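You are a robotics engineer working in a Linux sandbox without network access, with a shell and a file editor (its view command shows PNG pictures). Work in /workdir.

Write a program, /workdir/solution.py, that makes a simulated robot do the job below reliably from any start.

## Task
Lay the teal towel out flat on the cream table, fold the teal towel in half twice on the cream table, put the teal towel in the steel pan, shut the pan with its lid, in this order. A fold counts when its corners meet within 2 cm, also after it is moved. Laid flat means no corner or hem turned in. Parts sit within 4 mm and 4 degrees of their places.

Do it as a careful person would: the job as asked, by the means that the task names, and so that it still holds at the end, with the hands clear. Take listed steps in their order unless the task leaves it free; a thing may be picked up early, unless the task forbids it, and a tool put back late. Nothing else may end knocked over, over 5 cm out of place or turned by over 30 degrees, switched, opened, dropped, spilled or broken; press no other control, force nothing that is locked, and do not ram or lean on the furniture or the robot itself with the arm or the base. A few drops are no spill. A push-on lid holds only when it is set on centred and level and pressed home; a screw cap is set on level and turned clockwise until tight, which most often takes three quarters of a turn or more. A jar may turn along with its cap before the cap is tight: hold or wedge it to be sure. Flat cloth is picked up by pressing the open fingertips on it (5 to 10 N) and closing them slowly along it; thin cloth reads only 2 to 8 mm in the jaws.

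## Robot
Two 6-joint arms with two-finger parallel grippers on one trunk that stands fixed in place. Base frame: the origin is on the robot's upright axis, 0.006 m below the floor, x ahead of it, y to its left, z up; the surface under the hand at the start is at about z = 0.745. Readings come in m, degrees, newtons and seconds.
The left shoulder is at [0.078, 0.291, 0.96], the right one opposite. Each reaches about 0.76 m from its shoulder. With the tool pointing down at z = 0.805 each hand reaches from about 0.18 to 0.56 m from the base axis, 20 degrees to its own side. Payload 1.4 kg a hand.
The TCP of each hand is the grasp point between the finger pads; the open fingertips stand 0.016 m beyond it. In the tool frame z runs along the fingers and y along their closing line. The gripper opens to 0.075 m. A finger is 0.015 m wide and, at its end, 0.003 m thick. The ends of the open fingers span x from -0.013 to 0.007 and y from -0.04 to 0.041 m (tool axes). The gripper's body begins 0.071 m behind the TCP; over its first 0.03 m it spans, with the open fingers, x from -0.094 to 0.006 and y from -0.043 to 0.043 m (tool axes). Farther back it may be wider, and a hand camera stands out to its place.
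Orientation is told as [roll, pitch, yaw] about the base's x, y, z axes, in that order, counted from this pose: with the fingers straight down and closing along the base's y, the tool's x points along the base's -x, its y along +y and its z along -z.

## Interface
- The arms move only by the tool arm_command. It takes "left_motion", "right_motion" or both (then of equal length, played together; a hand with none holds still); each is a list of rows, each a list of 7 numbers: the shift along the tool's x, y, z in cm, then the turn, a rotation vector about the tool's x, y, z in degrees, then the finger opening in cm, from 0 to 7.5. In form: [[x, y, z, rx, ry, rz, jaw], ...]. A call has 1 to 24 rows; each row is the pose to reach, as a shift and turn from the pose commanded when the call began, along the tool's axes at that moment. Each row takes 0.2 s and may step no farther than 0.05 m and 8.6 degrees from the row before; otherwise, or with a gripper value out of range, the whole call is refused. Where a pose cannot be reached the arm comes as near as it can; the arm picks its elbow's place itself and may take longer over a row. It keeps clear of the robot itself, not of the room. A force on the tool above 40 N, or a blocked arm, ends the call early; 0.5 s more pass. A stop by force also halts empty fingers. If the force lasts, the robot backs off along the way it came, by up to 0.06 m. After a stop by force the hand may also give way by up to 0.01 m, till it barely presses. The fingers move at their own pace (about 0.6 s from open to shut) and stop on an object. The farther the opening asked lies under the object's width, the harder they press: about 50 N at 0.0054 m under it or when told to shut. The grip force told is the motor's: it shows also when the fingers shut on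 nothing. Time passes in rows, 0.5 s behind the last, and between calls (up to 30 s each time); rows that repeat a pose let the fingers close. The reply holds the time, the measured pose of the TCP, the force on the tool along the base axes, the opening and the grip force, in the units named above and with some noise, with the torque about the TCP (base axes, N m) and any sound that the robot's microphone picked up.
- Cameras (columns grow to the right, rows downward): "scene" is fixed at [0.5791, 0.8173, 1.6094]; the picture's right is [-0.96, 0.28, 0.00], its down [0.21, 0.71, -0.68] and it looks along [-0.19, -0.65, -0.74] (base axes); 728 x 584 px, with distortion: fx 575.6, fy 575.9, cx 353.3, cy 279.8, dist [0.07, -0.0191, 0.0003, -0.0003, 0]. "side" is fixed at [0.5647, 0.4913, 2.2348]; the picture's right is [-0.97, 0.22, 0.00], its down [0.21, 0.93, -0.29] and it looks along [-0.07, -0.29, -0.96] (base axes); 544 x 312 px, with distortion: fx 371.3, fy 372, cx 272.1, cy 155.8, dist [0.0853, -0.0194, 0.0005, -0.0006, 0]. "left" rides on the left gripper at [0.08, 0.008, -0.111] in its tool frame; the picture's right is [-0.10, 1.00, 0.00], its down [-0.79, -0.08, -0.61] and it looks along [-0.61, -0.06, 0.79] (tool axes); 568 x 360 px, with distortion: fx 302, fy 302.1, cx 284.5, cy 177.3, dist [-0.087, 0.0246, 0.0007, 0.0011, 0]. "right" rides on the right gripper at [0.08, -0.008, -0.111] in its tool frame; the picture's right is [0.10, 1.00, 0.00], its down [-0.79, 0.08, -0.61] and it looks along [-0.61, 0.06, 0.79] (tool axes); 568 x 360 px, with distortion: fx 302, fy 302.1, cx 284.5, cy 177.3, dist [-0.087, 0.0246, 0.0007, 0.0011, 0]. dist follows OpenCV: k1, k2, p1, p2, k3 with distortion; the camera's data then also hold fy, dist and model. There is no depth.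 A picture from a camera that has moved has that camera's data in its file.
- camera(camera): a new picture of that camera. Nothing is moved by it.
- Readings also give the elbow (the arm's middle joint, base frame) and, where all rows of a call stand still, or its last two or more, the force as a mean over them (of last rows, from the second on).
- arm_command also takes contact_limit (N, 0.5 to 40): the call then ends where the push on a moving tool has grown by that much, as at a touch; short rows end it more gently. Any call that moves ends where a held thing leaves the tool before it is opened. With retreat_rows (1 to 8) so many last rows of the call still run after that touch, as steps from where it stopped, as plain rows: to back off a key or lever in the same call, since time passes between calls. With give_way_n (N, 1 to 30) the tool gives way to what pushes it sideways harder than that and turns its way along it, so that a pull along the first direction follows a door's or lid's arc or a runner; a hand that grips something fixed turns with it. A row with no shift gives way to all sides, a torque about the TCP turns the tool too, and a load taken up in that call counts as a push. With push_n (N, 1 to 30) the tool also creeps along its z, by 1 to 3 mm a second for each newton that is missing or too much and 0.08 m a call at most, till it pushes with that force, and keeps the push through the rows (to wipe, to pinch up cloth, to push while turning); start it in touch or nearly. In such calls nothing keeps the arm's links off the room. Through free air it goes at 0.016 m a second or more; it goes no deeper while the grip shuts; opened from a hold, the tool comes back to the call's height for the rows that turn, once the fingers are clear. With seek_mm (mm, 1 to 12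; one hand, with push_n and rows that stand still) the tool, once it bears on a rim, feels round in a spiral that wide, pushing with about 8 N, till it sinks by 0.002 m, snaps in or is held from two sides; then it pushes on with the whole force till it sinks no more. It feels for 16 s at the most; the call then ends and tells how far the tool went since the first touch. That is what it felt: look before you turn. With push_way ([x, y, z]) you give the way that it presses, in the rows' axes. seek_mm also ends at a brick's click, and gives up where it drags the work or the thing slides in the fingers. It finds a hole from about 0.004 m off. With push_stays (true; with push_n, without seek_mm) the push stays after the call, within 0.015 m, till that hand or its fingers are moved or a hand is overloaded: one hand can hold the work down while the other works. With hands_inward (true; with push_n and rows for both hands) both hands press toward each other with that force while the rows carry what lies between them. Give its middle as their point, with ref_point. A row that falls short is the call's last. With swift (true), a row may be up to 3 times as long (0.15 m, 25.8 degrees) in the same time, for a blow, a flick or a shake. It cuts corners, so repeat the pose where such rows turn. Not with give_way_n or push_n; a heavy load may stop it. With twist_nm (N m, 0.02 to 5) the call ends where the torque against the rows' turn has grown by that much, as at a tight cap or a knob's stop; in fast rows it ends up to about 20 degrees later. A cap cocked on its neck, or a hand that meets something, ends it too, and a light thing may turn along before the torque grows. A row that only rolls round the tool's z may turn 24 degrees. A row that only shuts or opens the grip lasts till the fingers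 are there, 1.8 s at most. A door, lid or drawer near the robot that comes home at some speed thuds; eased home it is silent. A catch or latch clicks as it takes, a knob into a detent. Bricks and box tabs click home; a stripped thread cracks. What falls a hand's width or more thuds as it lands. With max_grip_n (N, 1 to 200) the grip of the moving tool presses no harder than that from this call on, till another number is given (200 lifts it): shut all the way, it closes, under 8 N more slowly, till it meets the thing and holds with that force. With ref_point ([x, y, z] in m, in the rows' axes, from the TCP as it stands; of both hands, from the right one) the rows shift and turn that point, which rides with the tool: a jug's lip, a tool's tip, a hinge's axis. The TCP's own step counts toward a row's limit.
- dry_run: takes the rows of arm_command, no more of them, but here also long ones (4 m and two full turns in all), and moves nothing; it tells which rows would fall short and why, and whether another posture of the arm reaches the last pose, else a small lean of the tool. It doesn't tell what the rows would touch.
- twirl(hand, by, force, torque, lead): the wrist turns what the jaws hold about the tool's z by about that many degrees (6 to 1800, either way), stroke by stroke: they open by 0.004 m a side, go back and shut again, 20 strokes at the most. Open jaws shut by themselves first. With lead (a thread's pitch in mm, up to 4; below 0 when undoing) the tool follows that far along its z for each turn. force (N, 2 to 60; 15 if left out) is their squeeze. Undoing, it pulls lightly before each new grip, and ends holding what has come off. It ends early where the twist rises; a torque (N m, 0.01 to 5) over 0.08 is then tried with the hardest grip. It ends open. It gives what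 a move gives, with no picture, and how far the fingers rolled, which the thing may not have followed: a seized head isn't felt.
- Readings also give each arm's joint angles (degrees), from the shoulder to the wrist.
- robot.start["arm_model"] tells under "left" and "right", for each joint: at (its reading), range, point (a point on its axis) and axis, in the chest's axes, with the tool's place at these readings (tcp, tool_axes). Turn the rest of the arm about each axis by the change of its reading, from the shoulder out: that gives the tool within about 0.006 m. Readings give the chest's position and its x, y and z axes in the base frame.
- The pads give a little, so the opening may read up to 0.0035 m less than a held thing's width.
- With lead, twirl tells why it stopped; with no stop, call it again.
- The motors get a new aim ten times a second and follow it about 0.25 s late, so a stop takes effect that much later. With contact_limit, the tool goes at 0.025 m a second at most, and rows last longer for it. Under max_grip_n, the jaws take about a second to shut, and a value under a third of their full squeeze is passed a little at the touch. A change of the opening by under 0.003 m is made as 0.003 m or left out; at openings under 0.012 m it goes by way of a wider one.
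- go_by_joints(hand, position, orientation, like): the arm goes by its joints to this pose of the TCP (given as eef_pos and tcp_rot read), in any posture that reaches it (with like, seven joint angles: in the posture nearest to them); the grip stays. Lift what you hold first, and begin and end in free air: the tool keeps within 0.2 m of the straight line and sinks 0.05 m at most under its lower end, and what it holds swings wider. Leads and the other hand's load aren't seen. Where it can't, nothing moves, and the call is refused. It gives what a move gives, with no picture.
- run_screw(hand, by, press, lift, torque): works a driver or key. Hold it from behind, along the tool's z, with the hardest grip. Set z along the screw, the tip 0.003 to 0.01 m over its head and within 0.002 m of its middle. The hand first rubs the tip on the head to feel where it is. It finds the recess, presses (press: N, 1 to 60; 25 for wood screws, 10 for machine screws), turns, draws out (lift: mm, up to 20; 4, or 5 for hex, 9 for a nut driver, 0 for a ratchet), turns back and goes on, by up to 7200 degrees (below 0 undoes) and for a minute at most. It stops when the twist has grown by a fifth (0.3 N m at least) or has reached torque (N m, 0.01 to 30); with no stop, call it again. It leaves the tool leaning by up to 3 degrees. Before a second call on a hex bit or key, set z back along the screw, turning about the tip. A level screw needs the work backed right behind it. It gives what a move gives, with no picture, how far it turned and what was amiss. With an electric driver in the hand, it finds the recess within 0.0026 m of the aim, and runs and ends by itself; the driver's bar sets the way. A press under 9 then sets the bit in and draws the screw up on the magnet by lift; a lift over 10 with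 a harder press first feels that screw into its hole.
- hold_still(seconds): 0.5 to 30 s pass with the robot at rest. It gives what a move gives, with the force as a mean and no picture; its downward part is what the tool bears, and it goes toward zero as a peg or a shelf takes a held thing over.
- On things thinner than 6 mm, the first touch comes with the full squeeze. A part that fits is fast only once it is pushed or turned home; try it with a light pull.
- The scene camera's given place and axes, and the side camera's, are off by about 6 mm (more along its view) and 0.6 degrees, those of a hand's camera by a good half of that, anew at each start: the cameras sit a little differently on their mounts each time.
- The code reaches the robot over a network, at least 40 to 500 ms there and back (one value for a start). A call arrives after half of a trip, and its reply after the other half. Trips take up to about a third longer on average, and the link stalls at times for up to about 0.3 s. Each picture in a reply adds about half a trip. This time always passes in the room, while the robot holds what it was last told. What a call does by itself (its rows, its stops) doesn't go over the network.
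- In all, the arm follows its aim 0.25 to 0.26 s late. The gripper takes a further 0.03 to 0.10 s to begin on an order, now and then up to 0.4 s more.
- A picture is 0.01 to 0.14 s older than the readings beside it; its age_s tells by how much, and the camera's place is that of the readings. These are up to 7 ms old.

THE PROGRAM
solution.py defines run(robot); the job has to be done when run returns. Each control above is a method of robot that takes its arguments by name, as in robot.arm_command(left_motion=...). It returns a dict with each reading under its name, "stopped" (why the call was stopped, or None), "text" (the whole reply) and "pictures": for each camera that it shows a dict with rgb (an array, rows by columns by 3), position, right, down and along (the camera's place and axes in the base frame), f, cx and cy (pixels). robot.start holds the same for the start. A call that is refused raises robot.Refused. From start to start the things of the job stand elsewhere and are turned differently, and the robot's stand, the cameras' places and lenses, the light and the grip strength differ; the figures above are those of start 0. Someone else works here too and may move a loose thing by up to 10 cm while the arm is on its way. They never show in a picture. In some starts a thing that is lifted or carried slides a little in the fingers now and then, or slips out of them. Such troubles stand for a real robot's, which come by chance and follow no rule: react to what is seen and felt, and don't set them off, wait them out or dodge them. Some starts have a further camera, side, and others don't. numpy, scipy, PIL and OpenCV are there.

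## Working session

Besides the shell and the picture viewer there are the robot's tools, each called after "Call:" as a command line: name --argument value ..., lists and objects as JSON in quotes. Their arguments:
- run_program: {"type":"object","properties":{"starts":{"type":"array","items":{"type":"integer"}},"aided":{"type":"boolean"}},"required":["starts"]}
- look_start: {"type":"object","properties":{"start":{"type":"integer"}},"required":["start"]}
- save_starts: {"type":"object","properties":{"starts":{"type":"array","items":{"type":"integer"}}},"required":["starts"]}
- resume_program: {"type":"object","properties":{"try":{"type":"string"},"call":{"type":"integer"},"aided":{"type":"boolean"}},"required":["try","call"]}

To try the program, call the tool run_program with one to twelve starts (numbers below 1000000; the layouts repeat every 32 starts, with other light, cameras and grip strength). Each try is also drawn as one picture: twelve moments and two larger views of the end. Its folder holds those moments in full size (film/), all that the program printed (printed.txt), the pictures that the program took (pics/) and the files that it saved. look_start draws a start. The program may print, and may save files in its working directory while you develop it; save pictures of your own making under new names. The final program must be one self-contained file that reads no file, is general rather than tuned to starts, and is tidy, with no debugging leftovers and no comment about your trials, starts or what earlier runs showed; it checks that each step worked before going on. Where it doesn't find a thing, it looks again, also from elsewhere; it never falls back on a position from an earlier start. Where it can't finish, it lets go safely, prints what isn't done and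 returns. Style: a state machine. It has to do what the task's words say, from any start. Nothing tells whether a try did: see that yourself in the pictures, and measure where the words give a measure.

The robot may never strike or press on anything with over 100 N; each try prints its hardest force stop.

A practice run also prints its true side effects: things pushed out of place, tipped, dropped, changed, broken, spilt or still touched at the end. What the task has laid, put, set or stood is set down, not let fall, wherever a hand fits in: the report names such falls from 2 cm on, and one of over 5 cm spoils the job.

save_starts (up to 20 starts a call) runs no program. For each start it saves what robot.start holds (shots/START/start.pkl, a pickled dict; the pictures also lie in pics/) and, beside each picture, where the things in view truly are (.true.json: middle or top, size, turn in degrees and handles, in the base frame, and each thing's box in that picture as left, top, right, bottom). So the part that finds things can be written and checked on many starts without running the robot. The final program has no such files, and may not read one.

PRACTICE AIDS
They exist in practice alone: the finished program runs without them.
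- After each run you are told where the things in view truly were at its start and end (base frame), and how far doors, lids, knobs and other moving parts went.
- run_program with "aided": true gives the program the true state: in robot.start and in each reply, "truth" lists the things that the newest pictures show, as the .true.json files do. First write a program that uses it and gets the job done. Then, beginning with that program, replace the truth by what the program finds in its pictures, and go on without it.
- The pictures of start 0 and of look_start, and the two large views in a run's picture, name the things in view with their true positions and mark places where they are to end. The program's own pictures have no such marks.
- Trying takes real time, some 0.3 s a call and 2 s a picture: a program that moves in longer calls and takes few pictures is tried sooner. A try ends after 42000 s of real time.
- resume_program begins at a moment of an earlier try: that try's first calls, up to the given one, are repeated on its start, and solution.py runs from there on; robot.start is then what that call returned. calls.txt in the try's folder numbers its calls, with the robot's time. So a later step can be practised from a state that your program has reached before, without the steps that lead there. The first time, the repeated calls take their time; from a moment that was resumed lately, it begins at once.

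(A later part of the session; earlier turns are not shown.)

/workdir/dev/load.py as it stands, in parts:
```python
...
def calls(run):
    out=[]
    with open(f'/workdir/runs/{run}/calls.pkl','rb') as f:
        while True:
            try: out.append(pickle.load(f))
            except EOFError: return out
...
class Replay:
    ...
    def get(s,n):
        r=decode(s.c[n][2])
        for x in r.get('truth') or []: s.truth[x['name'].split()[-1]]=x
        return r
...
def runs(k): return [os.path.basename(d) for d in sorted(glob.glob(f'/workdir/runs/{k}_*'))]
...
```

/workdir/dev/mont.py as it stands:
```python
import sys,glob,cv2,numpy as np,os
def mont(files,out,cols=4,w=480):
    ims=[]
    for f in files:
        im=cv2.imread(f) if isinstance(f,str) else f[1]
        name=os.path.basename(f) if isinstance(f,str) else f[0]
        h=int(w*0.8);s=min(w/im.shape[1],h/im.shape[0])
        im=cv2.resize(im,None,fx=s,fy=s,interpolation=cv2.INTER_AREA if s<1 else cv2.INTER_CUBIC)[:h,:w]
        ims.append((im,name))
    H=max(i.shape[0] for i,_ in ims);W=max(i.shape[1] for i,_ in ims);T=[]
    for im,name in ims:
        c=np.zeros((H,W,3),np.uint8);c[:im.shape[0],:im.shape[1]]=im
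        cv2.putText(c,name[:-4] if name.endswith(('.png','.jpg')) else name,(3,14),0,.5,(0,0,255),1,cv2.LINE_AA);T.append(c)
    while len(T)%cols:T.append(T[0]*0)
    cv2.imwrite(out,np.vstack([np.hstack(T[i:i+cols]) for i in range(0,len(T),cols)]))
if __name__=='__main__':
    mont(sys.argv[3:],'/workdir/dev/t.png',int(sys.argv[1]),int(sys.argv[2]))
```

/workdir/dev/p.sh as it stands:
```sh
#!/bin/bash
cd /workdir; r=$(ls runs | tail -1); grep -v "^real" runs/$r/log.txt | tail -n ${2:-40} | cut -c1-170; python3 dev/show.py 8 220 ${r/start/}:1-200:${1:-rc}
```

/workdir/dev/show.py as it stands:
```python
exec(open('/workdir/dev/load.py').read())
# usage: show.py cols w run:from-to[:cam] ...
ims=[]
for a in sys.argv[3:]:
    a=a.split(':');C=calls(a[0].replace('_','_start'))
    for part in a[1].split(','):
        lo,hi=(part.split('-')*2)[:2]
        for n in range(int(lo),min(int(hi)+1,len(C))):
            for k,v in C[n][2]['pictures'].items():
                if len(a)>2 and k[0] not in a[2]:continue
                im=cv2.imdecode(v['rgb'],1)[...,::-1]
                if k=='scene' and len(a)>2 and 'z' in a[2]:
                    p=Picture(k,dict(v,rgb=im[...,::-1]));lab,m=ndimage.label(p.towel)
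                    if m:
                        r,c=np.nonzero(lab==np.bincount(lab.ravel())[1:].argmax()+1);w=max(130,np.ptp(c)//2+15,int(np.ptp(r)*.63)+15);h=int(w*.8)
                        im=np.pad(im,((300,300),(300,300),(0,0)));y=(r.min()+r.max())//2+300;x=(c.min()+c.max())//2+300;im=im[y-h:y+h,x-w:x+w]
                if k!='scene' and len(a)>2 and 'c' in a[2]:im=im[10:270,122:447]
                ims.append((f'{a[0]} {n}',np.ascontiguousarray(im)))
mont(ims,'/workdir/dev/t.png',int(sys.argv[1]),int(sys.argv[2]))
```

Call:
resume_program --try "069_start24" --call 205 --aided true

```text
start 24: the program ran to its end; ended at 598 s after 145 calls; force stops 1, the hardest at 40 N; side effects: none; picture: runs/071_start24/film.png
truly, at the start (base frame, m): teal towel middle [0.437, -0.075, 0.753], its own corners [[0.529, -0.014, 0.739], [0.459, -0.146, 0.744], [0.478, -0.098, 0.775], [0.329, 0.025, 0.735]], 27% lying open; cream table top [0.542, -0.101, 0.732], turned -96.0 degrees; steel pan top [0.54, -0.413, 0.736], turned 85.0 degrees; steel pan middle [0.54, -0.413, 0.762], turned 85.0 degrees; clear pan lid middle [0.543, 0.237, 0.752], turned 129.0 degrees
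truly, at the end (base frame, m): teal towel middle [0.408, 0.05, 0.738], its own corners [[0.471, 0.27, 0.742], [0.459, -0.174, 0.74], [0.457, -0.176, 0.735], [0.505, 0.261, 0.735]], 51% lying open; cream table top [0.542, -0.101, 0.732], turned -96.0 degrees; steel pan top [0.54, -0.413, 0.736], turned 85.0 degrees; steel pan middle [0.54, -0.413, 0.762], turned 85.0 degrees; clear pan lid middle [0.458, 0.407, 0.752], turned 84.0 degrees
```

```bash
cd /workdir; dev/p.sh lc; python3 - <<'E'
exec(open('/workdir/dev/load.py').read())
C=calls(runs('071')[0]);ims=[]
for n,(name,kw,r) in enumerate(C):
    if name=='camera' and kw['camera']=='left' and C[n-1][2].get('left_opening',1)<.06: ims.append((str(n),np.ascontiguousarray(cv2.imdecode(r['pictures']['left']['rgb'],1)[...,::-1][50:200,190:370])))
mont(ims,'/workdir/dev/t.png',6,270)
E
```

```text
1 t389 FOLD_AGAIN 
~ 22 {'t0': 28, 'D': 0.032, 'see': 1} B-A [5, -1] in 34 [6.4, 4.1, 4.1] depth A,B [8, 12]
~ 41 {'t0': 42, 'D': 0.032, 'see': 1} B-A [7, 0] in 36 [6.1, 4.9, 4.9] depth A,B [15, 30]
~ 55 {'t0': 42, 'D': 0.05} B-A [6, 2] in 49 [2.9, 2.9, 2.9] depth A,B [-68, 13]
~ 69 {'t0': 42, 'D': 0.02} B-A [-9, 9] in 18 [13.0, 3.8, 3.8] depth A,B [-1, 11]
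~ 88 {'t0': 55, 'D': 0.032, 'see': 1} B-A [-2, 2] in 35 [5.2, 4.9, 4.9] depth A,B [15, 21]
~ 102 {'t0': 55, 'D': 0.05} B-A [0, 1] in 55 [14.5, 13.6, 13.6] depth A,B [-15, 19]
~ 116 {'t0': 28, 't1': 50, 'D': 0.04} B-A [-17, 5] in 36 [15.9, 10.7, 10.7] depth A,B [18, 16]
   STOP 125 row 7 (left hand): the force on the tool passed its limit at 40 N (the readings are from 
~ 130 {'t0': 42, 'D': 0.025, 'J': 0.045} B-A [-20, 1] in 9 [6.1, 2.6, 2.6] depth A,B [-84, 6]
~ 145 {'t0': 28, 'D': 0.02, 'J': 0.045} B-A [-35, 7] in 26 [4.1, 4.1, 4.1] depth A,B [1, 10]
145 stop at inspect
```

View /workdir/dev/t.png

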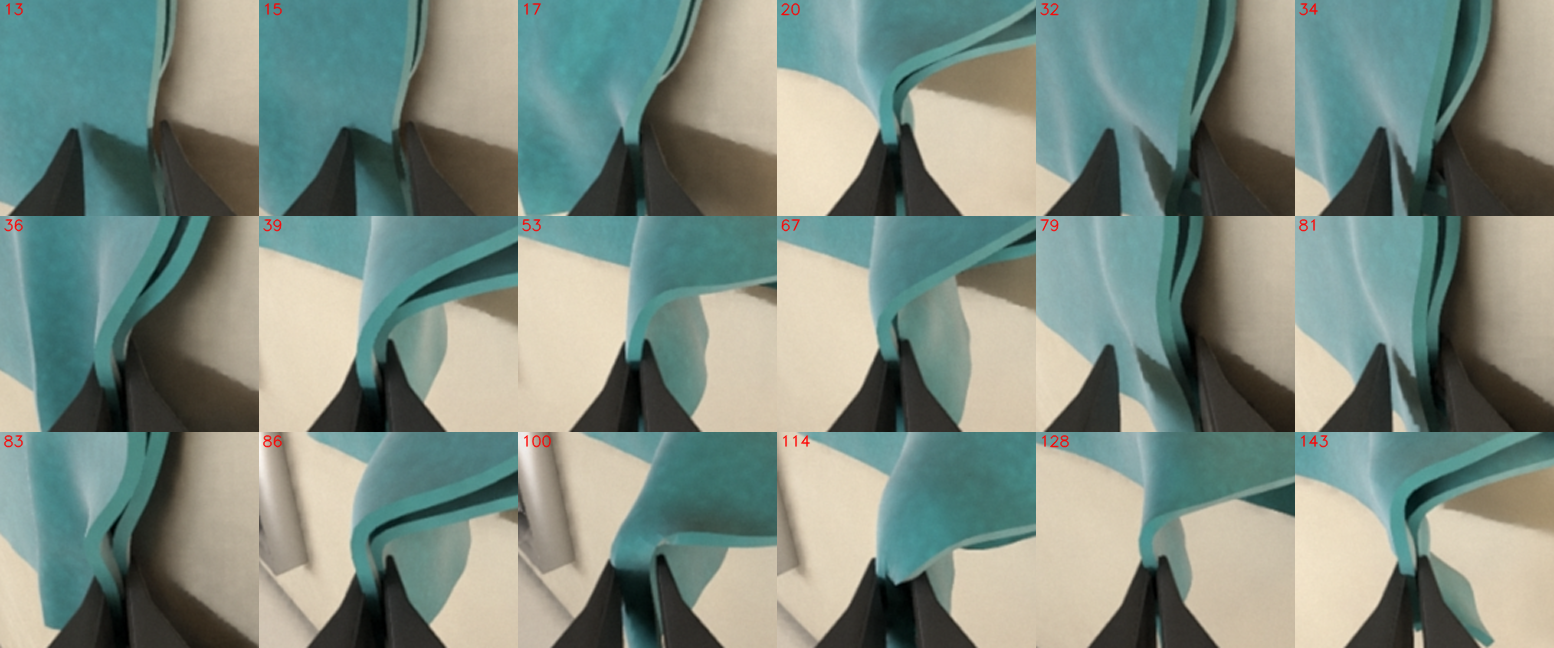

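```bash
cd /workdir; wc -l src/*.py; cat src/80_job.py
```

```text
    24 src/00_head.py
   198 src/10_geometry.py
    94 src/20_camera.py
   208 src/30_rigid.py
    62 src/32_table.py
   111 src/35_outline.py
    90 src/40_calibration.py
   235 src/50_body.py
   190 src/60_world.py
   219 src/70_cloth.py
   257 src/75_lid.py
   488 src/80_job.py
  2176 total


# ---------------------------------------------------------------- the job

class State(Enum):
    CALIBRATE = auto()
    CLEAR_SITE = auto()
    INSPECT = auto()
    GRAB = auto()
    TAKE_TAIL = auto()
    HAND_OVER = auto()
    STRETCH = auto()
    TAKE_FLAP = auto()
    TAKE_HEM = auto()
    LAY_OUT = auto()
    SMOOTH = auto()
    FOLD_ONCE = auto()
    FOLD_AGAIN = auto()
    STOW = auto()
    CHECK_PAN = auto()
    FETCH_LID = auto()
    SHUT_PAN = auto()
    CHECK_LID = auto()
    FREE_LID = auto()
    RECOVER = auto()
    GIVE_UP = auto()
    DONE = auto()


class Job:
    """The state machine. Each state is the method of its name, which gives the next state."""

    MOST_VISITS = 40
    LEAST_HANG, DIAGONAL_HANG = 0.27, 0.445
    FOLDING_GRIP, STOWING_GRIP = 0.048, 0.064  # how far from its open corner an end is gripped

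    def __init__(self, robot):
        self.body = Body(robot)
        self.scene = Scene(self.body)
        self.hands = Hands(self.body, self.scene)
        self.lid = Lid(self.body, self.scene, self.hands)
        self.state = State.CALIBRATE
        self.visits = Counter()
        self.failures = []        # the states that have failed, in their order
        self.site = None          # where the towel is worked on
        self.shape = None         # the towel as it was last inspected
        self.folds = 0            # how many folds it should have
        self.holder = None        # the hand that has held it longer
        self.hang = 0.0           # how far it hung from that hand
        self.tails = 0            # how many lowest corners were taken since it was picked up
        self.hems = []            # the long sides by which it has been laid out: 1 the far one, -1 the near one
        self.corner = None        # where the corners of the lower layers lay at the second fold
        self.missed = []          # where the towel was last tried to be picked up
        self.smoothed = self.stowed = False

    def run(self):
        while self.state is not State.DONE:
            self.visits[self.state] += 1
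            if self.visits[self.state] > self.MOST_VISITS:
                self.state = State.GIVE_UP
            try:
                self.state = getattr(self, self.state.name.lower())()
            except StepFailed as failure:
                print(f"{self.state.name}: {failure}")
                self.failures.append(self.state)
                self.state = State.RECOVER

    # ---- helpers

    def both(self, *steps, aside=0.0):
        """Ways for both hands from steps of (x on the site, height, span between the hands), no farther than they reach."""
        def places(x, height, span):
            pair = {hand: self.site.to_base([x, aside + SIDE[hand] * span / 2, height]) for hand in HANDS}
            too_far = x > -0.1 and any(length(pair[hand] - SHOULDER[hand]) > 0.71 for hand in HANDS)
            return places(x - 0.01, height, span) if too_far else pair

        return {hand: np.array([places(*step)[hand] for step in steps]) for hand in HANDS}

    def pointing(self, degrees):
        """Yaws that make held corners point outward, by that angle from straight ahead."""
        return {hand: self.site.yaw + SIDE[hand] * degrees * DEG + self.hands.corner_yaw[hand] for hand in HANDS}

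    def outline(self, pictures, height, whole=False):
        return Outline(pictures, self.scene.table_z + height, self.site.p, 0.65, whole)

    def hanging_length(self, hand):
        """How far the towel hangs down from a hand, as the other hand sees it; the scene camera adds depth."""
        body, tip, other = self.body, self.body.tip(hand), OTHER[hand]
        body.travel({other: np.r_[bearing(tip - SHOULDER[other]), WATCHING]}, JAW_OPEN)
        body.wait(1.0)
        pictures, grid = [body.look(name) for name in ("scene", other)], plan_grid(tip, 0, 0.12, 0.008)
        depth = (grid - tip[:2]) @ unit((tip - pictures[1].camera.p)[:2])
        for drop in np.arange(0.52, 0.15, -0.005):
            afar, close = (sample(p.towel, p.project(at_height(grid, tip[2] - drop))) > 0 for p in pictures)
            if np.sum(close & (afar & (depth < 0.06) | (np.abs(depth + 0.03) < 0.01))) >= 4:
                dbg("hang", mm(drop), mm(tip - true_corners()[true_corners()[:, 2].argmin()]))
                return max(drop, self.LEAST_HANG)
        return self.LEAST_HANG

    # ---- states: getting ready

    def calibrate(self):
        self.scene.calibrate()
        return State.CLEAR_SITE

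    def clear_site(self):
        """Choose where to work, and move the lid aside if it is in the way."""
        scene = self.scene
        picture = scene.overview((scene.places["lid"].p + scene.places["pan"].p) / 2)
        self.site = choose_site(scene.table, scene.places["pan"])
        move = self.lid.plan_parking(self.site, self.outline([picture], 0.025, whole=True))
        if move is None:
            return State.INSPECT
        self.lid.shift(move)
        return State.CLEAR_SITE

    def inspect(self):
        """See how the towel lies, and decide from that what comes next."""
        scene, site = self.scene, self.site
        pictures = [scene.overview(site.p)]
        if self.folds < 2:
            pictures += [scene.view(hand, site.to_base([-0.03, SIDE[hand] * 0.14, 0]), 0.4) for hand in HANDS]
        else:
            pictures += [scene.view("right", self.corner, 0.3)]
        self.shape = shape = Shape(scene.survey(pictures, CLOTH / 2 * 2 ** self.folds, site.p), site.yaw)
        dbg_shape(shape)
        self.folds = next((folds for folds in range(self.folds, 0, -1) if shape.is_neat(folds)), 0)
        if self.folds:
            return State.FOLD_AGAIN if self.folds == 1 else State.STOW
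        if length(choose_site(scene.table, scene.places["pan"]).p - site.p) > 0.025:
            return State.CLEAR_SITE
        if abs(shape.yaw - site.yaw) < 20 * DEG:
            if not self.smoothed and shape.outline.area > 0.112 and min(shape.widths) < 0.285:
                return State.SMOOTH
            if shape.is_neat(0):
                return State.FOLD_ONCE
        return State.TAKE_HEM if abs(shape.yaw - site.yaw) < 45 * DEG and shape.open_hem(self.hems) else State.GRAB

    # ---- states: spreading the towel

    def grab(self):
        """Pinch the heap where it sticks out and a hand gets at it easily; failing that, anywhere."""
        outline, hands = self.shape.outline, self.hands
        tips = [outline.tip(heading(angle)) for angle in np.arange(0, 360, 30) * DEG]
        inner = [(spot, None) for spot in outline.cells[::len(outline.cells) // 40 + 1] if outline.angle_at(spot, 0.025) > 6]

        def cost(option):
            hand, (spot, out) = option
            crowding = max(0.0, 0.06 - abs(outside(self.scene.places["pan"], OUTER_HALF, spot)))
            overhang = max(0.0, outside(self.scene.table, TABLE_HALF, spot) + 0.02)
            return (0.1 * outline.angle_at(spot) + (out is None) + abs(length(spot - SHOULDER[hand][:2]) - 0.36)
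                    + 5 * (crowding + overhang + max(0.0, 0.26 - spot[0]))
                    + 0.6 * sum(length(spot - tried) < 0.05 for tried in self.missed))

        for hand, (spot, out) in sorted(itertools.product(HANDS, tips + inner), key=cost):
            if hands.gets_at(hand, spot if out is None else spot - 0.04 * out):
                self.missed.append(spot)
                self.body.travel({OTHER[hand]: rest_posture(OTHER[hand], 10 * DEG)})
                if out is None:
                    hands.pinch_spot(hand, spot)
                else:
                    hands.pinch_tip(hand, spot, out)
                self.holder, self.tails, self.missed = hand, 0, []
                return State.TAKE_TAIL
        raise StepFailed("the towel is out of reach")

    def take_tail(self):
        """Let the towel hang, trail its lowest corner out on the table, and pinch that with the other hand."""
        body, hands, site, hand, other = self.body, self.hands, self.site, self.holder, OTHER[self.holder]
        side, shoulder = SIDE[hand], SHOULDER[hand][:2]
        homeward = np.clip(-side * site.p[1] - 0.03, 0, 0.12)
        start, end = site.to_base([[-0.04, side * (y + homeward), 0] for y in (-0.17, 0.2)])[:, :2]
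        start = shoulder + (start - shoulder) * min(1.0, 0.6 / length(start - shoulder))
        way, middle = unit(end - start), 0.65 * start + 0.35 * end
        hands.carry({hand: [body.tip(hand) + UP * 0.05] + [at_height(middle, site.p[2] + z) for z in (0.36, 0.57)]},
                    0.5, self.pointing(135))
        self.hang = self.hanging_length(hand)
        body.travel({other: rest_posture(other, 15 * DEG)})
        travel = np.linspace(0, length(end - start), 4)
        heights = np.sqrt(np.maximum((self.hang + np.array([0.04, -0.03, -0.035, -0.035])) ** 2 - travel ** 2, 0.12 ** 2))
        path = np.column_stack([start + travel[:, None] * way, site.p[2] + heights])
        hands.carry({hand: np.vstack([path, at_height(end, site.p[2] + min(heights[-1], 0.19))])}, 0.6)

        def tail():
            return self.outline([self.scene.view(other, start + 0.08 * way, 0.33)], CLOTH, whole=True).tip(-way)

        self.tails += 1
        if self.hang > self.DIAGONAL_HANG or self.tails > 1:
            tip, out = tail()
            if length(tip - end) > 0.27:
                hands.pinch_lone_tip(other, tip, out)
                return State.STRETCH
        hands.carry({hand: [at_height(end + 0.02 * way, site.p[2] + 0.035)]})
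        hands.let_go({hand: UP * 0.12})
        body.travel({hand: rest_posture(hand, 15 * DEG)}, JAW_OPEN)
        hands.pinch_lone_tip(other, *tail())
        self.holder = other
        return State.TAKE_TAIL

    def hand_over(self):
        """Go on with the corner just taken, and give up the older grip."""
        old, new = self.holder, OTHER[self.holder]
        side = SIDE[old]
        self.hands.carry({new: self.site.to_base([[-0.04, -side * 0.05, 0.36]]),
                          old: self.site.to_base([[-0.04, side * 0.15, 0.36 - 0.4 * self.hang]])}, yaws=self.pointing(135))
        self.hands.let_go({old: self.site.axes @ [0, side * 0.09, 0.03]})
        self.body.travel({old: rest_posture(old, 10 * DEG)}, JAW_OPEN)
        self.holder = new
        return State.TAKE_TAIL

    def stretch(self):
        """Pull the towel taut between the hands: the span tells whether they hold opposite corners."""
        self.hands.carry(self.both((-0.06, 0.28, 0.3), (-0.11, 0.3, 0.36)), yaws=self.pointing(110))
        span = self.hands.tighten(0.55)
        dbg("span", span)
        if span > 0.465:
            return State.TAKE_FLAP
        return State.HAND_OVER if self.tails < 5 else State.RECOVER

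    def take_flap(self):
        """Lay the towel down along its diagonal, and move one hand to the corner of the half that lies on top."""
        body, site = self.body, self.site
        span = length(body.tip("left") - body.tip("right"))
        self.hands.carry(self.both((-0.13, 0.25, span), (-0.03, 0.18, span), (0.14, 0.04, span)))
        pictures = [body.look(name) for name in HANDS + ("scene",)]
        outline, ends = self.outline(pictures, CLOTH), {hand: body.tip(hand)[:2] for hand in HANDS}
        along = unit(ends["left"] - ends["right"])
        outs = {hand: unit(leftward(along) + SIDE[hand] * 0.25 * along) for hand in HANDS}
        tips = {hand: sum(ends.values()) / 2 + 0.185 * leftward(along) + SIDE[hand] * 0.097 * along for hand in HANDS}
        for hand in HANDS:
            with suppress(StepFailed):
                corner = outline.corner(outs[hand], tips[hand], 0.08)
                if np.all(length(outline.cut_off - corner) > 0.012):
                    tips[hand] = corner

        def contrast(hand):
            way = unit(ends[OTHER[hand]] - SIDE[hand] * 0.03 * along - tips[hand])
            return sum(hem_contrast(p, site.p[2] + 1.5 * CLOTH, tips[hand] + 0.14 * way, tips[hand] + 0.24 * way) for p in pictures)

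        hand = max(HANDS, key=contrast)
        dbg("contrast", np.array([contrast(h) for h in HANDS], float))
        self.hands.let_go({hand: site.axes @ [0, SIDE[hand] * 0.03, 0.1]})
        self.hands.pinch_tip(hand, tips[hand], outs[hand])
        self.hems = [-1]
        return State.LAY_OUT

    def take_hem(self):
        """Pinch both corners of a long side that lies open."""
        hem = self.shape.open_hem(self.hems)
        self.hems.append(hem)
        for hand in HANDS:
            out = unit(hem * self.shape.across + SIDE[hand] * self.shape.along)
            self.hands.pinch_tip(hand, self.shape.corners[hem, SIDE[hand]], out)
        return State.LAY_OUT

    def lay_out(self):
        """Let the towel hang from a long side, draw it out over the table, and smooth the held corners."""
        hands, hem = self.hands, self.hems[-1]
        hands.carry(self.both((0, 0.2, 0.31), (0.03 - 0.14 * hem, 0.34, 0.33)), 0.6, self.pointing(90 - 45 * hem))
        span = hands.tighten(0.47)
        dbg("span", span)
        if not 0.33 < span < 0.43:
            raise StepFailed("the hands don't hold a long side")
        steps = ((-0.21, 0.3), (-0.2, 0.26), (-0.12, 0.23), (-0.02, 0.185), (0.075, 0.1), (0.15, 0.02))
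        hands.carry(self.both(*[(0.035 + x * hem, height, span) for x, height in steps]), 0.5)
        hands.put_down({hand: (self.site.axes @ [hem * 0.03, SIDE[hand] * 0.025, 0])[:2] for hand in HANDS})
        self.smoothed = False
        return State.INSPECT

    def smooth(self):
        """Draw the corners of one long side outward, which takes the last ridges out."""
        shape = self.shape
        side = 1 if self.site.from_base(at_height(shape.centre, 0))[0] < 0.01 else -1
        self.hands.smooth({hand: shape.corners[side, SIDE[hand]] - 0.022 * (side * shape.across + SIDE[hand] * shape.along) for hand in HANDS},
                          {hand: 0.035 * side * shape.across + 0.012 * SIDE[hand] * shape.along for hand in HANDS})
        self.smoothed = True
        return State.INSPECT

    # ---- states: folding

    def fold_once(self):
        """Lift the towel by the middles of its short sides, so that it hangs doubled, and draw it down on the table."""
        body, hands, corners = self.body, self.hands, self.shape.corners
        for hand in HANDS:
            hands.pinch_middle(hand, corners[-1, SIDE[hand]], corners[1, SIDE[hand]])
        span = length(body.tip("left") - body.tip("right"))
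        room = {name: outside(place, OUTER_HALF, border(self.site.p, self.site.yaw, TOWEL_HALF)).min()
                for name, place in self.scene.places.items()}
        aside = -max(0.0, min(0.065 - room["lid"], room["pan"] - 0.012))
        hands.carry(self.both((0.02, 0.12, span), (0.07, 0.2, span), aside=aside), 0.5,
                    {hand: self.site.yaw - SIDE[hand] * np.pi / 2 for hand in HANDS})
        span = hands.tighten(0.46)
        # While the hems land, the fingers point ahead; else the upper layer, on the inside of the bend, comes out longer.
        steps = np.array([(0.13, 0.17, 80), (0.12, 0.14, 80), (0.05, 0.115, 80), (-0.02, 0.085, 55), (-0.1, 0.04, 15), (-0.15, 0.012, 0)])
        hands.carry(self.both(*[(x, height, span) for x, height, _ in steps], aside=aside), 0.4,
                    tipping=np.outer(steps[:, 2] * DEG, -self.site.axes[:, 1]))
        hands.let_go({hand: self.site.axes @ [0, SIDE[hand] * 0.01, 0.1] for hand in HANDS})
        self.folds = 1
        return State.INSPECT

    def plan_second_fold(self, out):
        """The left hand's grip, and how far it has to drag the towel for both hands to work at its right end."""
        z, inward = self.scene.table_z, leftward(out)
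        left_end, right_end = (self.shape.corners[1, j] + inward * self.FOLDING_GRIP for j in (1, -1))
        for lean in np.array([0, 5, -5, 10, 15, 20, 25, 30]) * DEG:
            grip, next_grip = (EndGrip(hand, lean, self.FOLDING_GRIP) for hand in HANDS)
            drags = [drag for drag in np.arange(0, 0.36, 0.01)
                     if self.hands.fits("left", tip_pose(at_height(right_end + out * drag, z + 0.02), grip.axes(bearing(out), -20)), 0.045)
                     and all(self.hands.fits("right", pose, JAW_OPEN) for pose in next_grip.closing(right_end + out * drag, -out, z))]
            if len(drags) > 2 and all(self.hands.fits("left", pose, JAW_OPEN) for pose in grip.closing(left_end, out, z)):
                return grip, np.mean(drags)
        raise StepFailed("the towel lies out of reach for the second fold")

    def fold_again(self):
        """Lay the left end of the doubled towel on its right end."""
        body, hands, corners = self.body, self.hands, self.shape.corners
        out = unit(corners[1, 1] - corners[1, -1])
        inward, angle = leftward(out), bearing(out)
        grip, drag = self.plan_second_fold(out)

        def right_corner(near):
            return self.outline([body.look("right")], 1.5 * CLOTH).corner(-out - inward, near, 0.1)

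        self.scene.view("right", corners[1, -1] + 0.03 * out, 0.3)
        corner, edge = hands.take_end(grip, corners[1, 1], out, 2)
        before = right_corner(corners[1, -1])
        start = body.tip("left")[:2]
        taut = (start + out * 0.04, 0.02, angle, grip.TILT)
        hands.carry_end(grip, [(start, 0.025, angle, grip.TILT), taut], 0.5)
        depth = (edge + right_corner(before) - before - body.tip("left")[:2]) @ out
        top = (corners[1, -1] + inward * grip.from_corner + out * (drag + 0.3), 0.21, angle, 0)
        hands.carry_end(grip, [taut, (0.7 * taut[0] + 0.3 * top[0], 0.11, angle, 15), top], 0.5)
        target = corners[1, -1] + out * drag
        target = self.outline([self.scene.view("right", target, 0.3)], 1.5 * CLOTH).corner(-out - inward, target, 0.12)
        dbg("fold2", round(grip.lean / DEG), drag, "depth", mm(depth), "aside", mm((start - corner) @ inward), "open", body.opening("left"))
        body.travel({"right": rest_posture("right", 10 * DEG)})
        goal = target + inward * ((start - corner) @ inward) + out * (np.clip(depth, 0.01, 0.04) - 0.012)
        hands.carry_end(grip, [top] + [(goal + out * way, height, angle, tilt) for way, height, tilt in
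                                       ((0.128, 0.14, -8), (0.048, 0.07, -16), (0.013, 0.035, -20), (0, 0.02, -20))], 0.4)
        body.move({"left": [(body.aimed_pose("left").shifted(at_height(-0.02 * out, 0)), 0.045), (None, 0.045)]}, 0.25)
        hands.carry_end(grip, [(goal - out * way, height, angle, tilt) for way, height, tilt in
                               ((0.02, 0.02, -20), (0.05, 0.024, -8), (0.05, 0.11, 0))], 0.3)
        self.folds, self.corner = 2, target
        return State.INSPECT

    # ---- states: the pan

    def plan_stowing(self, out, pan):
        """The right hand's grip as it is made and as it is in the pan, and the last step of its way there."""
        hands, z = self.hands, self.scene.table_z
        edge = self.shape.corners[1, -1] - leftward(out) * self.STOWING_GRIP
        grips = [EndGrip("right", lean * DEG, self.STOWING_GRIP) for lean in sorted(range(-20, 36, 5), key=abs)]
        takes = [grip for grip in grips if all(hands.fits("right", pose, JAW_OPEN) for pose in grip.closing(edge, out, z))]
        square = bearing(pan.p - SHOULDER["right"]) - np.pi / 2
        options = itertools.product(grips, (20, 15, 25, 10, 30, 0), (0.016, 0.026, 0.036), (0.07, 0.056),
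                                    [square + wrap(pan.yaw + quarter - square) for quarter in (-np.pi / 2, np.pi / 2)])
        for grip, tilt, height, way, angle in sorted(options, key=lambda o: (
                abs(o[0].lean / DEG) + 0.7 * abs(o[1] - 20) + 1000 * o[2] - 200 * o[3] + abs(o[4] - square))):
            spot = pan.p[:2] + way * heading(angle) + (TOWEL_HALF[0] / 2 - grip.from_corner) * leftward(heading(angle))
            if takes and hands.fits("right", tip_pose(at_height(spot, z + height), grip.axes(angle, tilt)), 0.04):
                return takes[0], grip, (spot, height, angle, tilt)
        raise StepFailed("the hand finds no way from the towel into the pan")

    def stow(self):
        """Carry the folded towel by its open end, and lay it down along the pan."""
        body, hands, out = self.body, self.hands, -self.shape.along
        body.travel({"left": rest_posture("left", 30 * DEG)})
        pan = self.scene.find("pan")
        take, grip, (spot, height, angle, tilt) = self.plan_stowing(out, pan)
        dbg("stow", take.lean / DEG, grip.lean / DEG, spot, height, angle / DEG, tilt)
        hands.take_end(take, self.shape.corners[1, -1], out, 4)
        dbg_end("up", bearing(out))
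        start, first, way = body.tip("right")[:2], bearing(out), heading(angle)
        middle = spot - way * ((spot - pan.p[:2]) @ way)
        over = (middle - 0.05 * way, 0.28, angle, 0)
        hands.carry_end(take, [(start, 0.025, first, grip.TILT), (start - 0.01 * out, 0.12, first, 22),
                               (start, 0.27, first, 12), over], 0.5)
        if self.scene.has_moved("pan"):
            raise StepFailed("the pan has been moved")
        dbg_end("hang", angle)
        hands.carry_end(grip, [over, (middle - 0.125 * way, 0.2, angle, 0), (middle - 0.065 * way, 0.15, angle, 0),
                               (spot - 0.055 * way, 0.08, angle, tilt / 2), (spot, height, angle, tilt)], 0.5)
        pose = body.aimed_pose("right")
        body.move({"right": [(pose.shifted(at_height(along * way, up)), 0.04) for along, up in
                             ((-0.008, 0.007), (-0.008, 0.007), (0.012, 0.01), (0.04, 0.06))]}, 0.25)
        hands.carry({"right": [body.tip("right") + UP * 0.08]})
        dbg_end("laid", angle)
        return State.CHECK_PAN

    def check_pan(self):
        """All of the towel has to lie inside the pan, still folded."""
        pan = self.scene.find("pan")
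        picture = self.scene.view("right", pan.p, 0.4)
        for wall in SOLIDS["pan"]:
            picture.hide_hull(pan.to_base(box_corners(wall + [[-0.003], [0.003]])))
        picture.towel &= ~picture.hidden
        outline = self.outline([picture], 3 * CLOTH)
        shape = Shape(outline, pan.yaw)
        dbg_shape(shape)
        self.stowed = outside(pan, OUTER_HALF, outline.cells).max() < 0 and 0.024 < outline.area < 0.038
        if self.stowed:
            return State.FETCH_LID
        self.folds = 0
        return State.INSPECT

    def fetch_lid(self):
        """Bring the lid to where one hand can take it to the pan with ease."""
        self.scene.find("lid")
        direct = self.lid.plan_to_pan()
        if direct and (direct.cost < 0.8 or direct.hand == self.scene.nearer_hand(direct.goal.p)):
            return State.SHUT_PAN
        self.lid.shift(self.lid.plan_relay())
        return State.FETCH_LID

    def shut_pan(self):
        self.body.travel({"left": rest_posture("left", 30 * DEG)})
        self.scene.find("pan")
        move = self.lid.plan_to_pan()
        if move is None:
            return State.FETCH_LID
        self.lid.shut(move)
        return State.CHECK_LID

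    def check_lid(self):
        """The lid was felt to sink home; see that it has stayed there, and take the hands clear."""
        knob = self.lid.knob_over_pan()
        dbg_final()
        if knob is not None and length((knob - self.scene.places["pan"].p)[:2]) > 0.025:
            return State.FREE_LID
        for hand in HANDS:
            self.body.draw_in(hand)
        return State.DONE

    def free_lid(self):
        """If the lid has come to lie on the pan without being seated, take it back to the table."""
        knob = None if self.lid.lies_on_table() else self.lid.knob_over_pan()
        if knob is not None:
            pan = self.scene.places["pan"].p
            self.lid.take_off(knob, pan + 0.39 * unit(at_height([0.4, 0.1] - pan[:2], 0)))
        return State.FETCH_LID

    # ---- states: when something went wrong

    def recover(self):
        """Put down what is held, draw the arms in, and go on from what has been done so far."""
        self.free_hands()
        if self.scene.table is None:
            return State.CALIBRATE
        if self.stowed:
            return State.FREE_LID
        if len(self.failures) > 2 and len(set(self.failures[-3:])) == 1:
            self.folds = 0
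        return State.CLEAR_SITE if self.folds == 0 else State.INSPECT

    def give_up(self):
        self.free_hands()
        steps = ("lay the towel out flat and fold it", "fold it again", "put it in the pan", "shut the pan")
        print("Not done: " + "; ".join(steps[self.folds + self.stowed:]))
        return State.DONE

    def free_hands(self):
        """First the empty hands, so that they are out of the way of the others."""
        body = self.body
        holding = [hand for hand in HANDS if body.holds(hand)]
        self.withdraw([hand for hand in HANDS if hand not in holding])
        with suppress(StepFailed):
            if holding and body.opening(holding[0]) > Lid.KNOB_WIDTHS[0]:
                self.lid.put_back(holding[0])
            elif holding:
                self.put_back(holding)
        self.withdraw(holding)

    def withdraw(self, hands):
        for hand in hands:
            with suppress(StepFailed):
                self.hands.let_go({hand: UP * max(0.01, self.scene.table_z + 0.16 - self.body.tip(hand)[2])})
        for hand in hands:
            self.body.draw_in(hand)

    def put_back(self, holding):
        """Lay the towel down on the site."""
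        ways = self.both(*(((0, 0.45, -0.2), (0, 0.03, 0.26)) if len(holding) == 1 else
                           ((-0.02, 0.3, 0.24), (0.02, 0.03, 0.24))))
        self.hands.carry({hand: np.vstack([self.body.tip(hand) + UP * 0.05, ways[hand]]) for hand in holding}, 0.5)


def run(robot):
    Job(robot).run()
```

```bash
cd /workdir; cat src/70_cloth.py
```

```text
# ---------------------------------------------------------------- handling cloth

def finger_pose(point, axes, out, jaw):
    """The pose that has the tip of the finger on the side out at the point."""
    return tip_pose(point, axes).shifted(-axes[:, 1] * np.sign(axes[:2, 1] @ out) * (jaw / 2 + 0.003))


@dataclass
class EndGrip:
    """A grip across the end of a folded towel. The left hand takes left ends, the right hand right ends."""
    hand: str
    lean: float
    from_corner: float

    TILT, DEPTH = 28, 0.032

    def axes(self, out_angle, tilt):
        """For an end that points that way; tilt (degrees) points the fingers into the towel."""
        return tool_axes(out_angle - SIDE[self.hand] * np.pi / 2, self.lean, -SIDE[self.hand] * tilt * DEG)

    def closing(self, edge, out, z):
        """The poses in which the fingers begin and finish closing."""
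        return [finger_pose(at_height(edge + out * beyond, z), self.axes(bearing(out), self.TILT), out, jaw)
                for beyond, jaw in ((0.012, JAW_OPEN), (-self.DEPTH, 0.0))]


class Hands:
    """Pinching, carrying and letting go of cloth."""

    PINCH_JAW, HOVER, SQUEEZE = 0.045, 0.09, 40
    FIRM, THICK = 0.0022, 0.0068

    def __init__(self, body, scene):
        self.body, self.scene = body, scene
        self.corner_yaw = dict.fromkeys(HANDS, np.pi)  # each hand's yaw, from the way in which its corner points

    def fits(self, hand, pose, jaw):
        return (all(self.body.reaches(hand, pose.shifted(UP * rise)) for rise in (-0.015, 0.04))
                and self.scene.gap_to_things(pose, jaw) > 0.006)

    def grip_pose(self, hand, spot, yaw, freedom=90):
        """A pose with both fingertips on the spot, as near to that yaw, or else to its opposite, as can be."""
        point = at_height(spot, self.scene.floor(spot))
        options = itertools.product((0, 180), range(-freedom, freedom + 1, 15), range(-32, 41, 4))
        for flip, swerve, lean in sorted(options, key=lambda o: 0.1 * o[0] + abs(o[1]) + 2.5 * abs(o[2])):
            pose = tip_pose(point, tool_axes(yaw + (flip + swerve) * DEG, lean * DEG))
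            if self.fits(hand, pose, self.PINCH_JAW) and all(
                    self.body.has_room(hand, pose.shifted(-back * pose.axes[:, 2])) for back in (0, self.HOVER)):
                return pose
        raise StepFailed("a part of the towel is out of reach")

    def gets_at(self, hand, spot):
        point, yaw = at_height(spot, self.scene.floor(spot)), bearing(spot - SHOULDER[hand][:2])
        return any(self.fits(hand, tip_pose(point, tool_axes(yaw, lean * DEG)), self.PINCH_JAW) for lean in range(-32, 41, 8))

    def hover(self, hand, grip, height=CLOTH):
        """Bring the open hand over a grip, and see the towel from there."""
        spot = grip.to_base(TIP)
        self.body.go_to(hand, grip.shifted(-self.HOVER * grip.axes[:, 2]), JAW_OPEN)
        return Outline([self.body.look(hand)], spot[2] + height - CLOTH / 2, spot, 0.3)

    def press(self, hand, grip, jaw, slide=np.zeros(3), force=8):
        """Press the open fingertips on the table, shut them slowly, and rise a little."""
        body = self.body
        push = {"push_way": (-grip.axes[2]).tolist(), "max_grip_n": self.SQUEEZE}
        body.go_to(hand, grip.shifted(UP * 0.04), jaw)
        body.sink(hand, grip, jaw, (0.025, 0.016, 0.008, 0.0))
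        body.play({hand: [(None, jaw)] * 4}, push_n=force, **push)
        start = body.aimed_pose(hand)
        rows = [(start.shifted(share * slide), (1 - share) * jaw) for share in np.arange(1, 9) / 8]
        for _ in range(3):
            if body.play({hand: rows}, push_n=force + 6, **push):  # more, so that they don't ride up
                break
            rows = [(None, body.opening(hand) / 2), (None, 0.0), (None, 0.0)]
        self.ease_off(hand, grip.p[2] + slide[2] + 0.025)
        return body.opening(hand) > self.FIRM

    def ease_off(self, hand, z):
        """Rise from a press, which has moved the aim down by an unknown way."""
        body = self.body
        goal = Pose(at_height(body.pose(hand).p, z), body.aimed_pose(hand).axes)
        body.aim[hand] = Pose(at_height(body.aim[hand].p, body.read_pose(hand).p[2] - 0.015), body.aim[hand].axes)
        for _ in range(3):
            body.move({hand: [(goal, 0.0)]}, 0.4)
            if body.pose(hand).p[2] > z - 0.008:
                break

    def carrying_pose(self, hand, point, yaw, tip_over):
        """As near to that yaw as the wrist turns, and higher than the point if a thing is in the way."""
        radial = bearing(point - SHOULDER[hand])
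        axes = turn(tip_over) @ tool_axes(radial + np.clip(wrap(yaw - radial), -100 * DEG, 100 * DEG))
        for rise in np.arange(0, 0.1, 0.01):
            pose = self.body.reaching_pose(hand, point + UP * rise, axes)
            if self.scene.gap_to_things(pose, 0.05) > 0.008:
                break
        return pose

    def carry(self, ways, speed=0.7, yaws=None, tipping=None):
        """Take the fingertips through points, turning each hand to its yaw by the end.

        The hands are upright, unless tipping gives a rotation vector for each point.
        """
        body, paths = self.body, {}
        for hand, way in ways.items():
            points = refined(np.vstack([body.aimed_pose(hand).to_base(TIP), way]))
            tips = np.zeros_like(points) if tipping is None else refined(np.vstack([np.zeros(3), tipping]))
            radial = bearing(points[[0, -1]] - SHOULDER[hand])
            ends = np.array([body.yaw(hand), body.yaw(hand) if yaws is None else yaws[hand]])
            turning = np.linspace(*(radial + wrap(ends - radial)), len(points) + 1)[1:]
            paths[hand] = [self.carrying_pose(hand, *step) for step in zip(points, turning, tips)]
        self.guide(paths, speed)

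    def carry_end(self, grip, steps, speed):
        """Take a gripped end through steps of (place, height, way in which the end points, tilt in degrees)."""
        rows = refined(np.array([np.r_[xy, self.scene.table_z + height, angle, tilt] for xy, height, angle, tilt in steps]))
        self.guide({grip.hand: [self.body.reaching_pose(grip.hand, row[:3], grip.axes(*row[3:])) for row in rows]}, speed)

    def guide(self, paths, speed):
        """Go through poses without losing what is held."""
        held = [hand for hand in HANDS if self.body.holds(hand)]
        done = self.body.move({hand: [(pose, None) for pose in paths[hand]] for hand in paths}, speed)
        if not all(self.body.holds(hand) for hand in held):
            raise StepFailed("something slipped out of the fingers")
        if not done:
            raise StepFailed("an arm was held up")

    def tighten(self, most):
        """Part the hands until the towel between them holds them back; gives the span that keeps it just taut."""
        body = self.body
        while True:
            aimed = body.aimed_pose("left").to_base(TIP) - body.aimed_pose("right").to_base(TIP)
            span = length(body.tip("left") - body.tip("right"))
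            if length(aimed) > min(most, span + 0.02):
                return span + 0.008
            parted = body.play({hand: [(body.aimed_pose(hand).shifted(SIDE[hand] * 0.007 * unit(aimed)), None)] for hand in HANDS})
            if not parted or not all(map(body.holds, HANDS)):
                raise StepFailed("the towel slipped")

    def let_go(self, aways, jaw=0.05):
        """Open these hands and take each away by its shift."""
        body = self.body
        body.move({hand: [(None, jaw / 2), (None, jaw), (body.aimed_pose(hand).shifted(away / 3), jaw)]
                   for hand, away in aways.items()}, 0.4)
        self.carry({hand: [body.tip(hand) + away * 2 / 3] for hand, away in aways.items()})

    def put_down(self, strokes, first_jaw=0.0, last_jaw=PINCH_JAW):
        """Lower the fingertips onto the cloth, open them there while each hand makes its stroke, and rise."""
        body, paths = self.body, {}
        for hand, stroke in strokes.items():
            pose = body.aimed_pose(hand)
            sunk = self.scene.floor(body.tip(hand)) - 0.003 - pose.to_base(TIP)[2]
            paths[hand] = [(pose, None)]
            for share in np.linspace(0, 1, 7):
                step, jaw = pose.shifted(at_height(share * stroke, sunk)), np.interp(share, (0, 0.7), (first_jaw, last_jaw))
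                paths[hand].append((step if self.scene.gap_to_things(step, jaw) > 0.003 else paths[hand][-1][0], jaw))
        body.play(paths, 0.4)
        body.move({hand: [(path[-1][0].shifted(UP * rise), None) for rise in (0.02, 0.1)] for hand, path in paths.items()}, 0.6)

    def pinch_spot(self, hand, spot):
        grip = self.grip_pose(hand, spot, bearing(spot - SHOULDER[hand][:2]))
        self.hover(hand, grip)
        if not self.press(hand, grip, self.PINCH_JAW):
            raise StepFailed("the fingers didn't get hold of the towel")

    def pinch_tip(self, hand, tip, out):
        """Pinch a corner that sticks out, looking again from just above it; gives the corner as last seen."""
        for inset, twist in ((0.04, 0), (0.047, 0), (0.04, 45), (0.045, 90)):
            for _ in range(3):
                seen = tip
                tip, out = self.hover(hand, self.grip_pose(hand, tip - out * inset, bearing(-out))).tip(out, tip)
                if length(tip - seen) < 0.02:
                    break
            if self.press(hand, self.grip_pose(hand, tip - out * inset, bearing(-out) + twist * DEG), self.PINCH_JAW):
                self.corner_yaw[hand] = self.body.yaw(hand) - bearing(out)
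                return tip, out
        raise StepFailed("the fingers didn't get hold of a corner")

    def pinch_lone_tip(self, hand, tip, out):
        """As pinch_tip; if other layers come with the corner, draw it out from under them and pinch it anew."""
        tip, out = self.pinch_tip(hand, tip, out)
        if self.body.opening(hand) > self.THICK:
            self.put_down({hand: 0.03 * out}, 0.03)
            tip, out = self.hover(hand, self.grip_pose(hand, tip - 0.02 * out, bearing(-out))).tip(out, tip)
            self.smooth({hand: tip - 0.014 * out}, {hand: 0.05 * out})
            self.pinch_tip(hand, tip + 0.03 * out, out)

    def pinch_middle(self, hand, near, far):
        """Pinch the hem halfway between two corners."""
        along = unit(far - near)
        out = SIDE[hand] * leftward(along)
        for inset in (0.017, 0.022):
            outline = self.hover(hand, self.grip_pose(hand, (near + far) / 2 - inset * out, bearing(-out), 0))
            near, far = outline.corner(out - along, near), outline.corner(out + along, far)
            spot = outline.edge(out, (near + far) / 2) - inset * out
            if self.press(hand, self.grip_pose(hand, spot, bearing(-out), 0), self.PINCH_JAW):
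                return
        raise StepFailed("the fingers didn't get hold of a hem")

    def smooth(self, spots, strokes):
        """Set the fingertips on these spots of the towel and draw them along."""
        for hand, spot in spots.items():
            grip = self.grip_pose(hand, spot, bearing(spot - SHOULDER[hand][:2]))
            self.body.go_to(hand, grip.shifted(UP * 0.04), 0.01)
        self.put_down(strokes, 0.01, 0.01)

    def take_end(self, grip, corner, out, layers):
        """Close the fingers across an end near its open corner, one under all layers and one on top."""
        inward = SIDE[grip.hand] * leftward(out)
        spot = corner + inward * grip.from_corner
        upright = tip_pose(at_height(spot, self.scene.table_z), grip.axes(bearing(out), 0))
        outline = self.hover(grip.hand, upright, layers * CLOTH)
        corner = outline.corner(out - inward, corner)
        edge = outline.edge(out, corner + inward * grip.from_corner)
        start, end = grip.closing(edge, out, self.scene.table_z)
        if not self.press(grip.hand, start, JAW_OPEN, end.p - start.p, 6):
            raise StepFailed("the fingers didn't get hold of the towel's end")
        return corner, edge
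```

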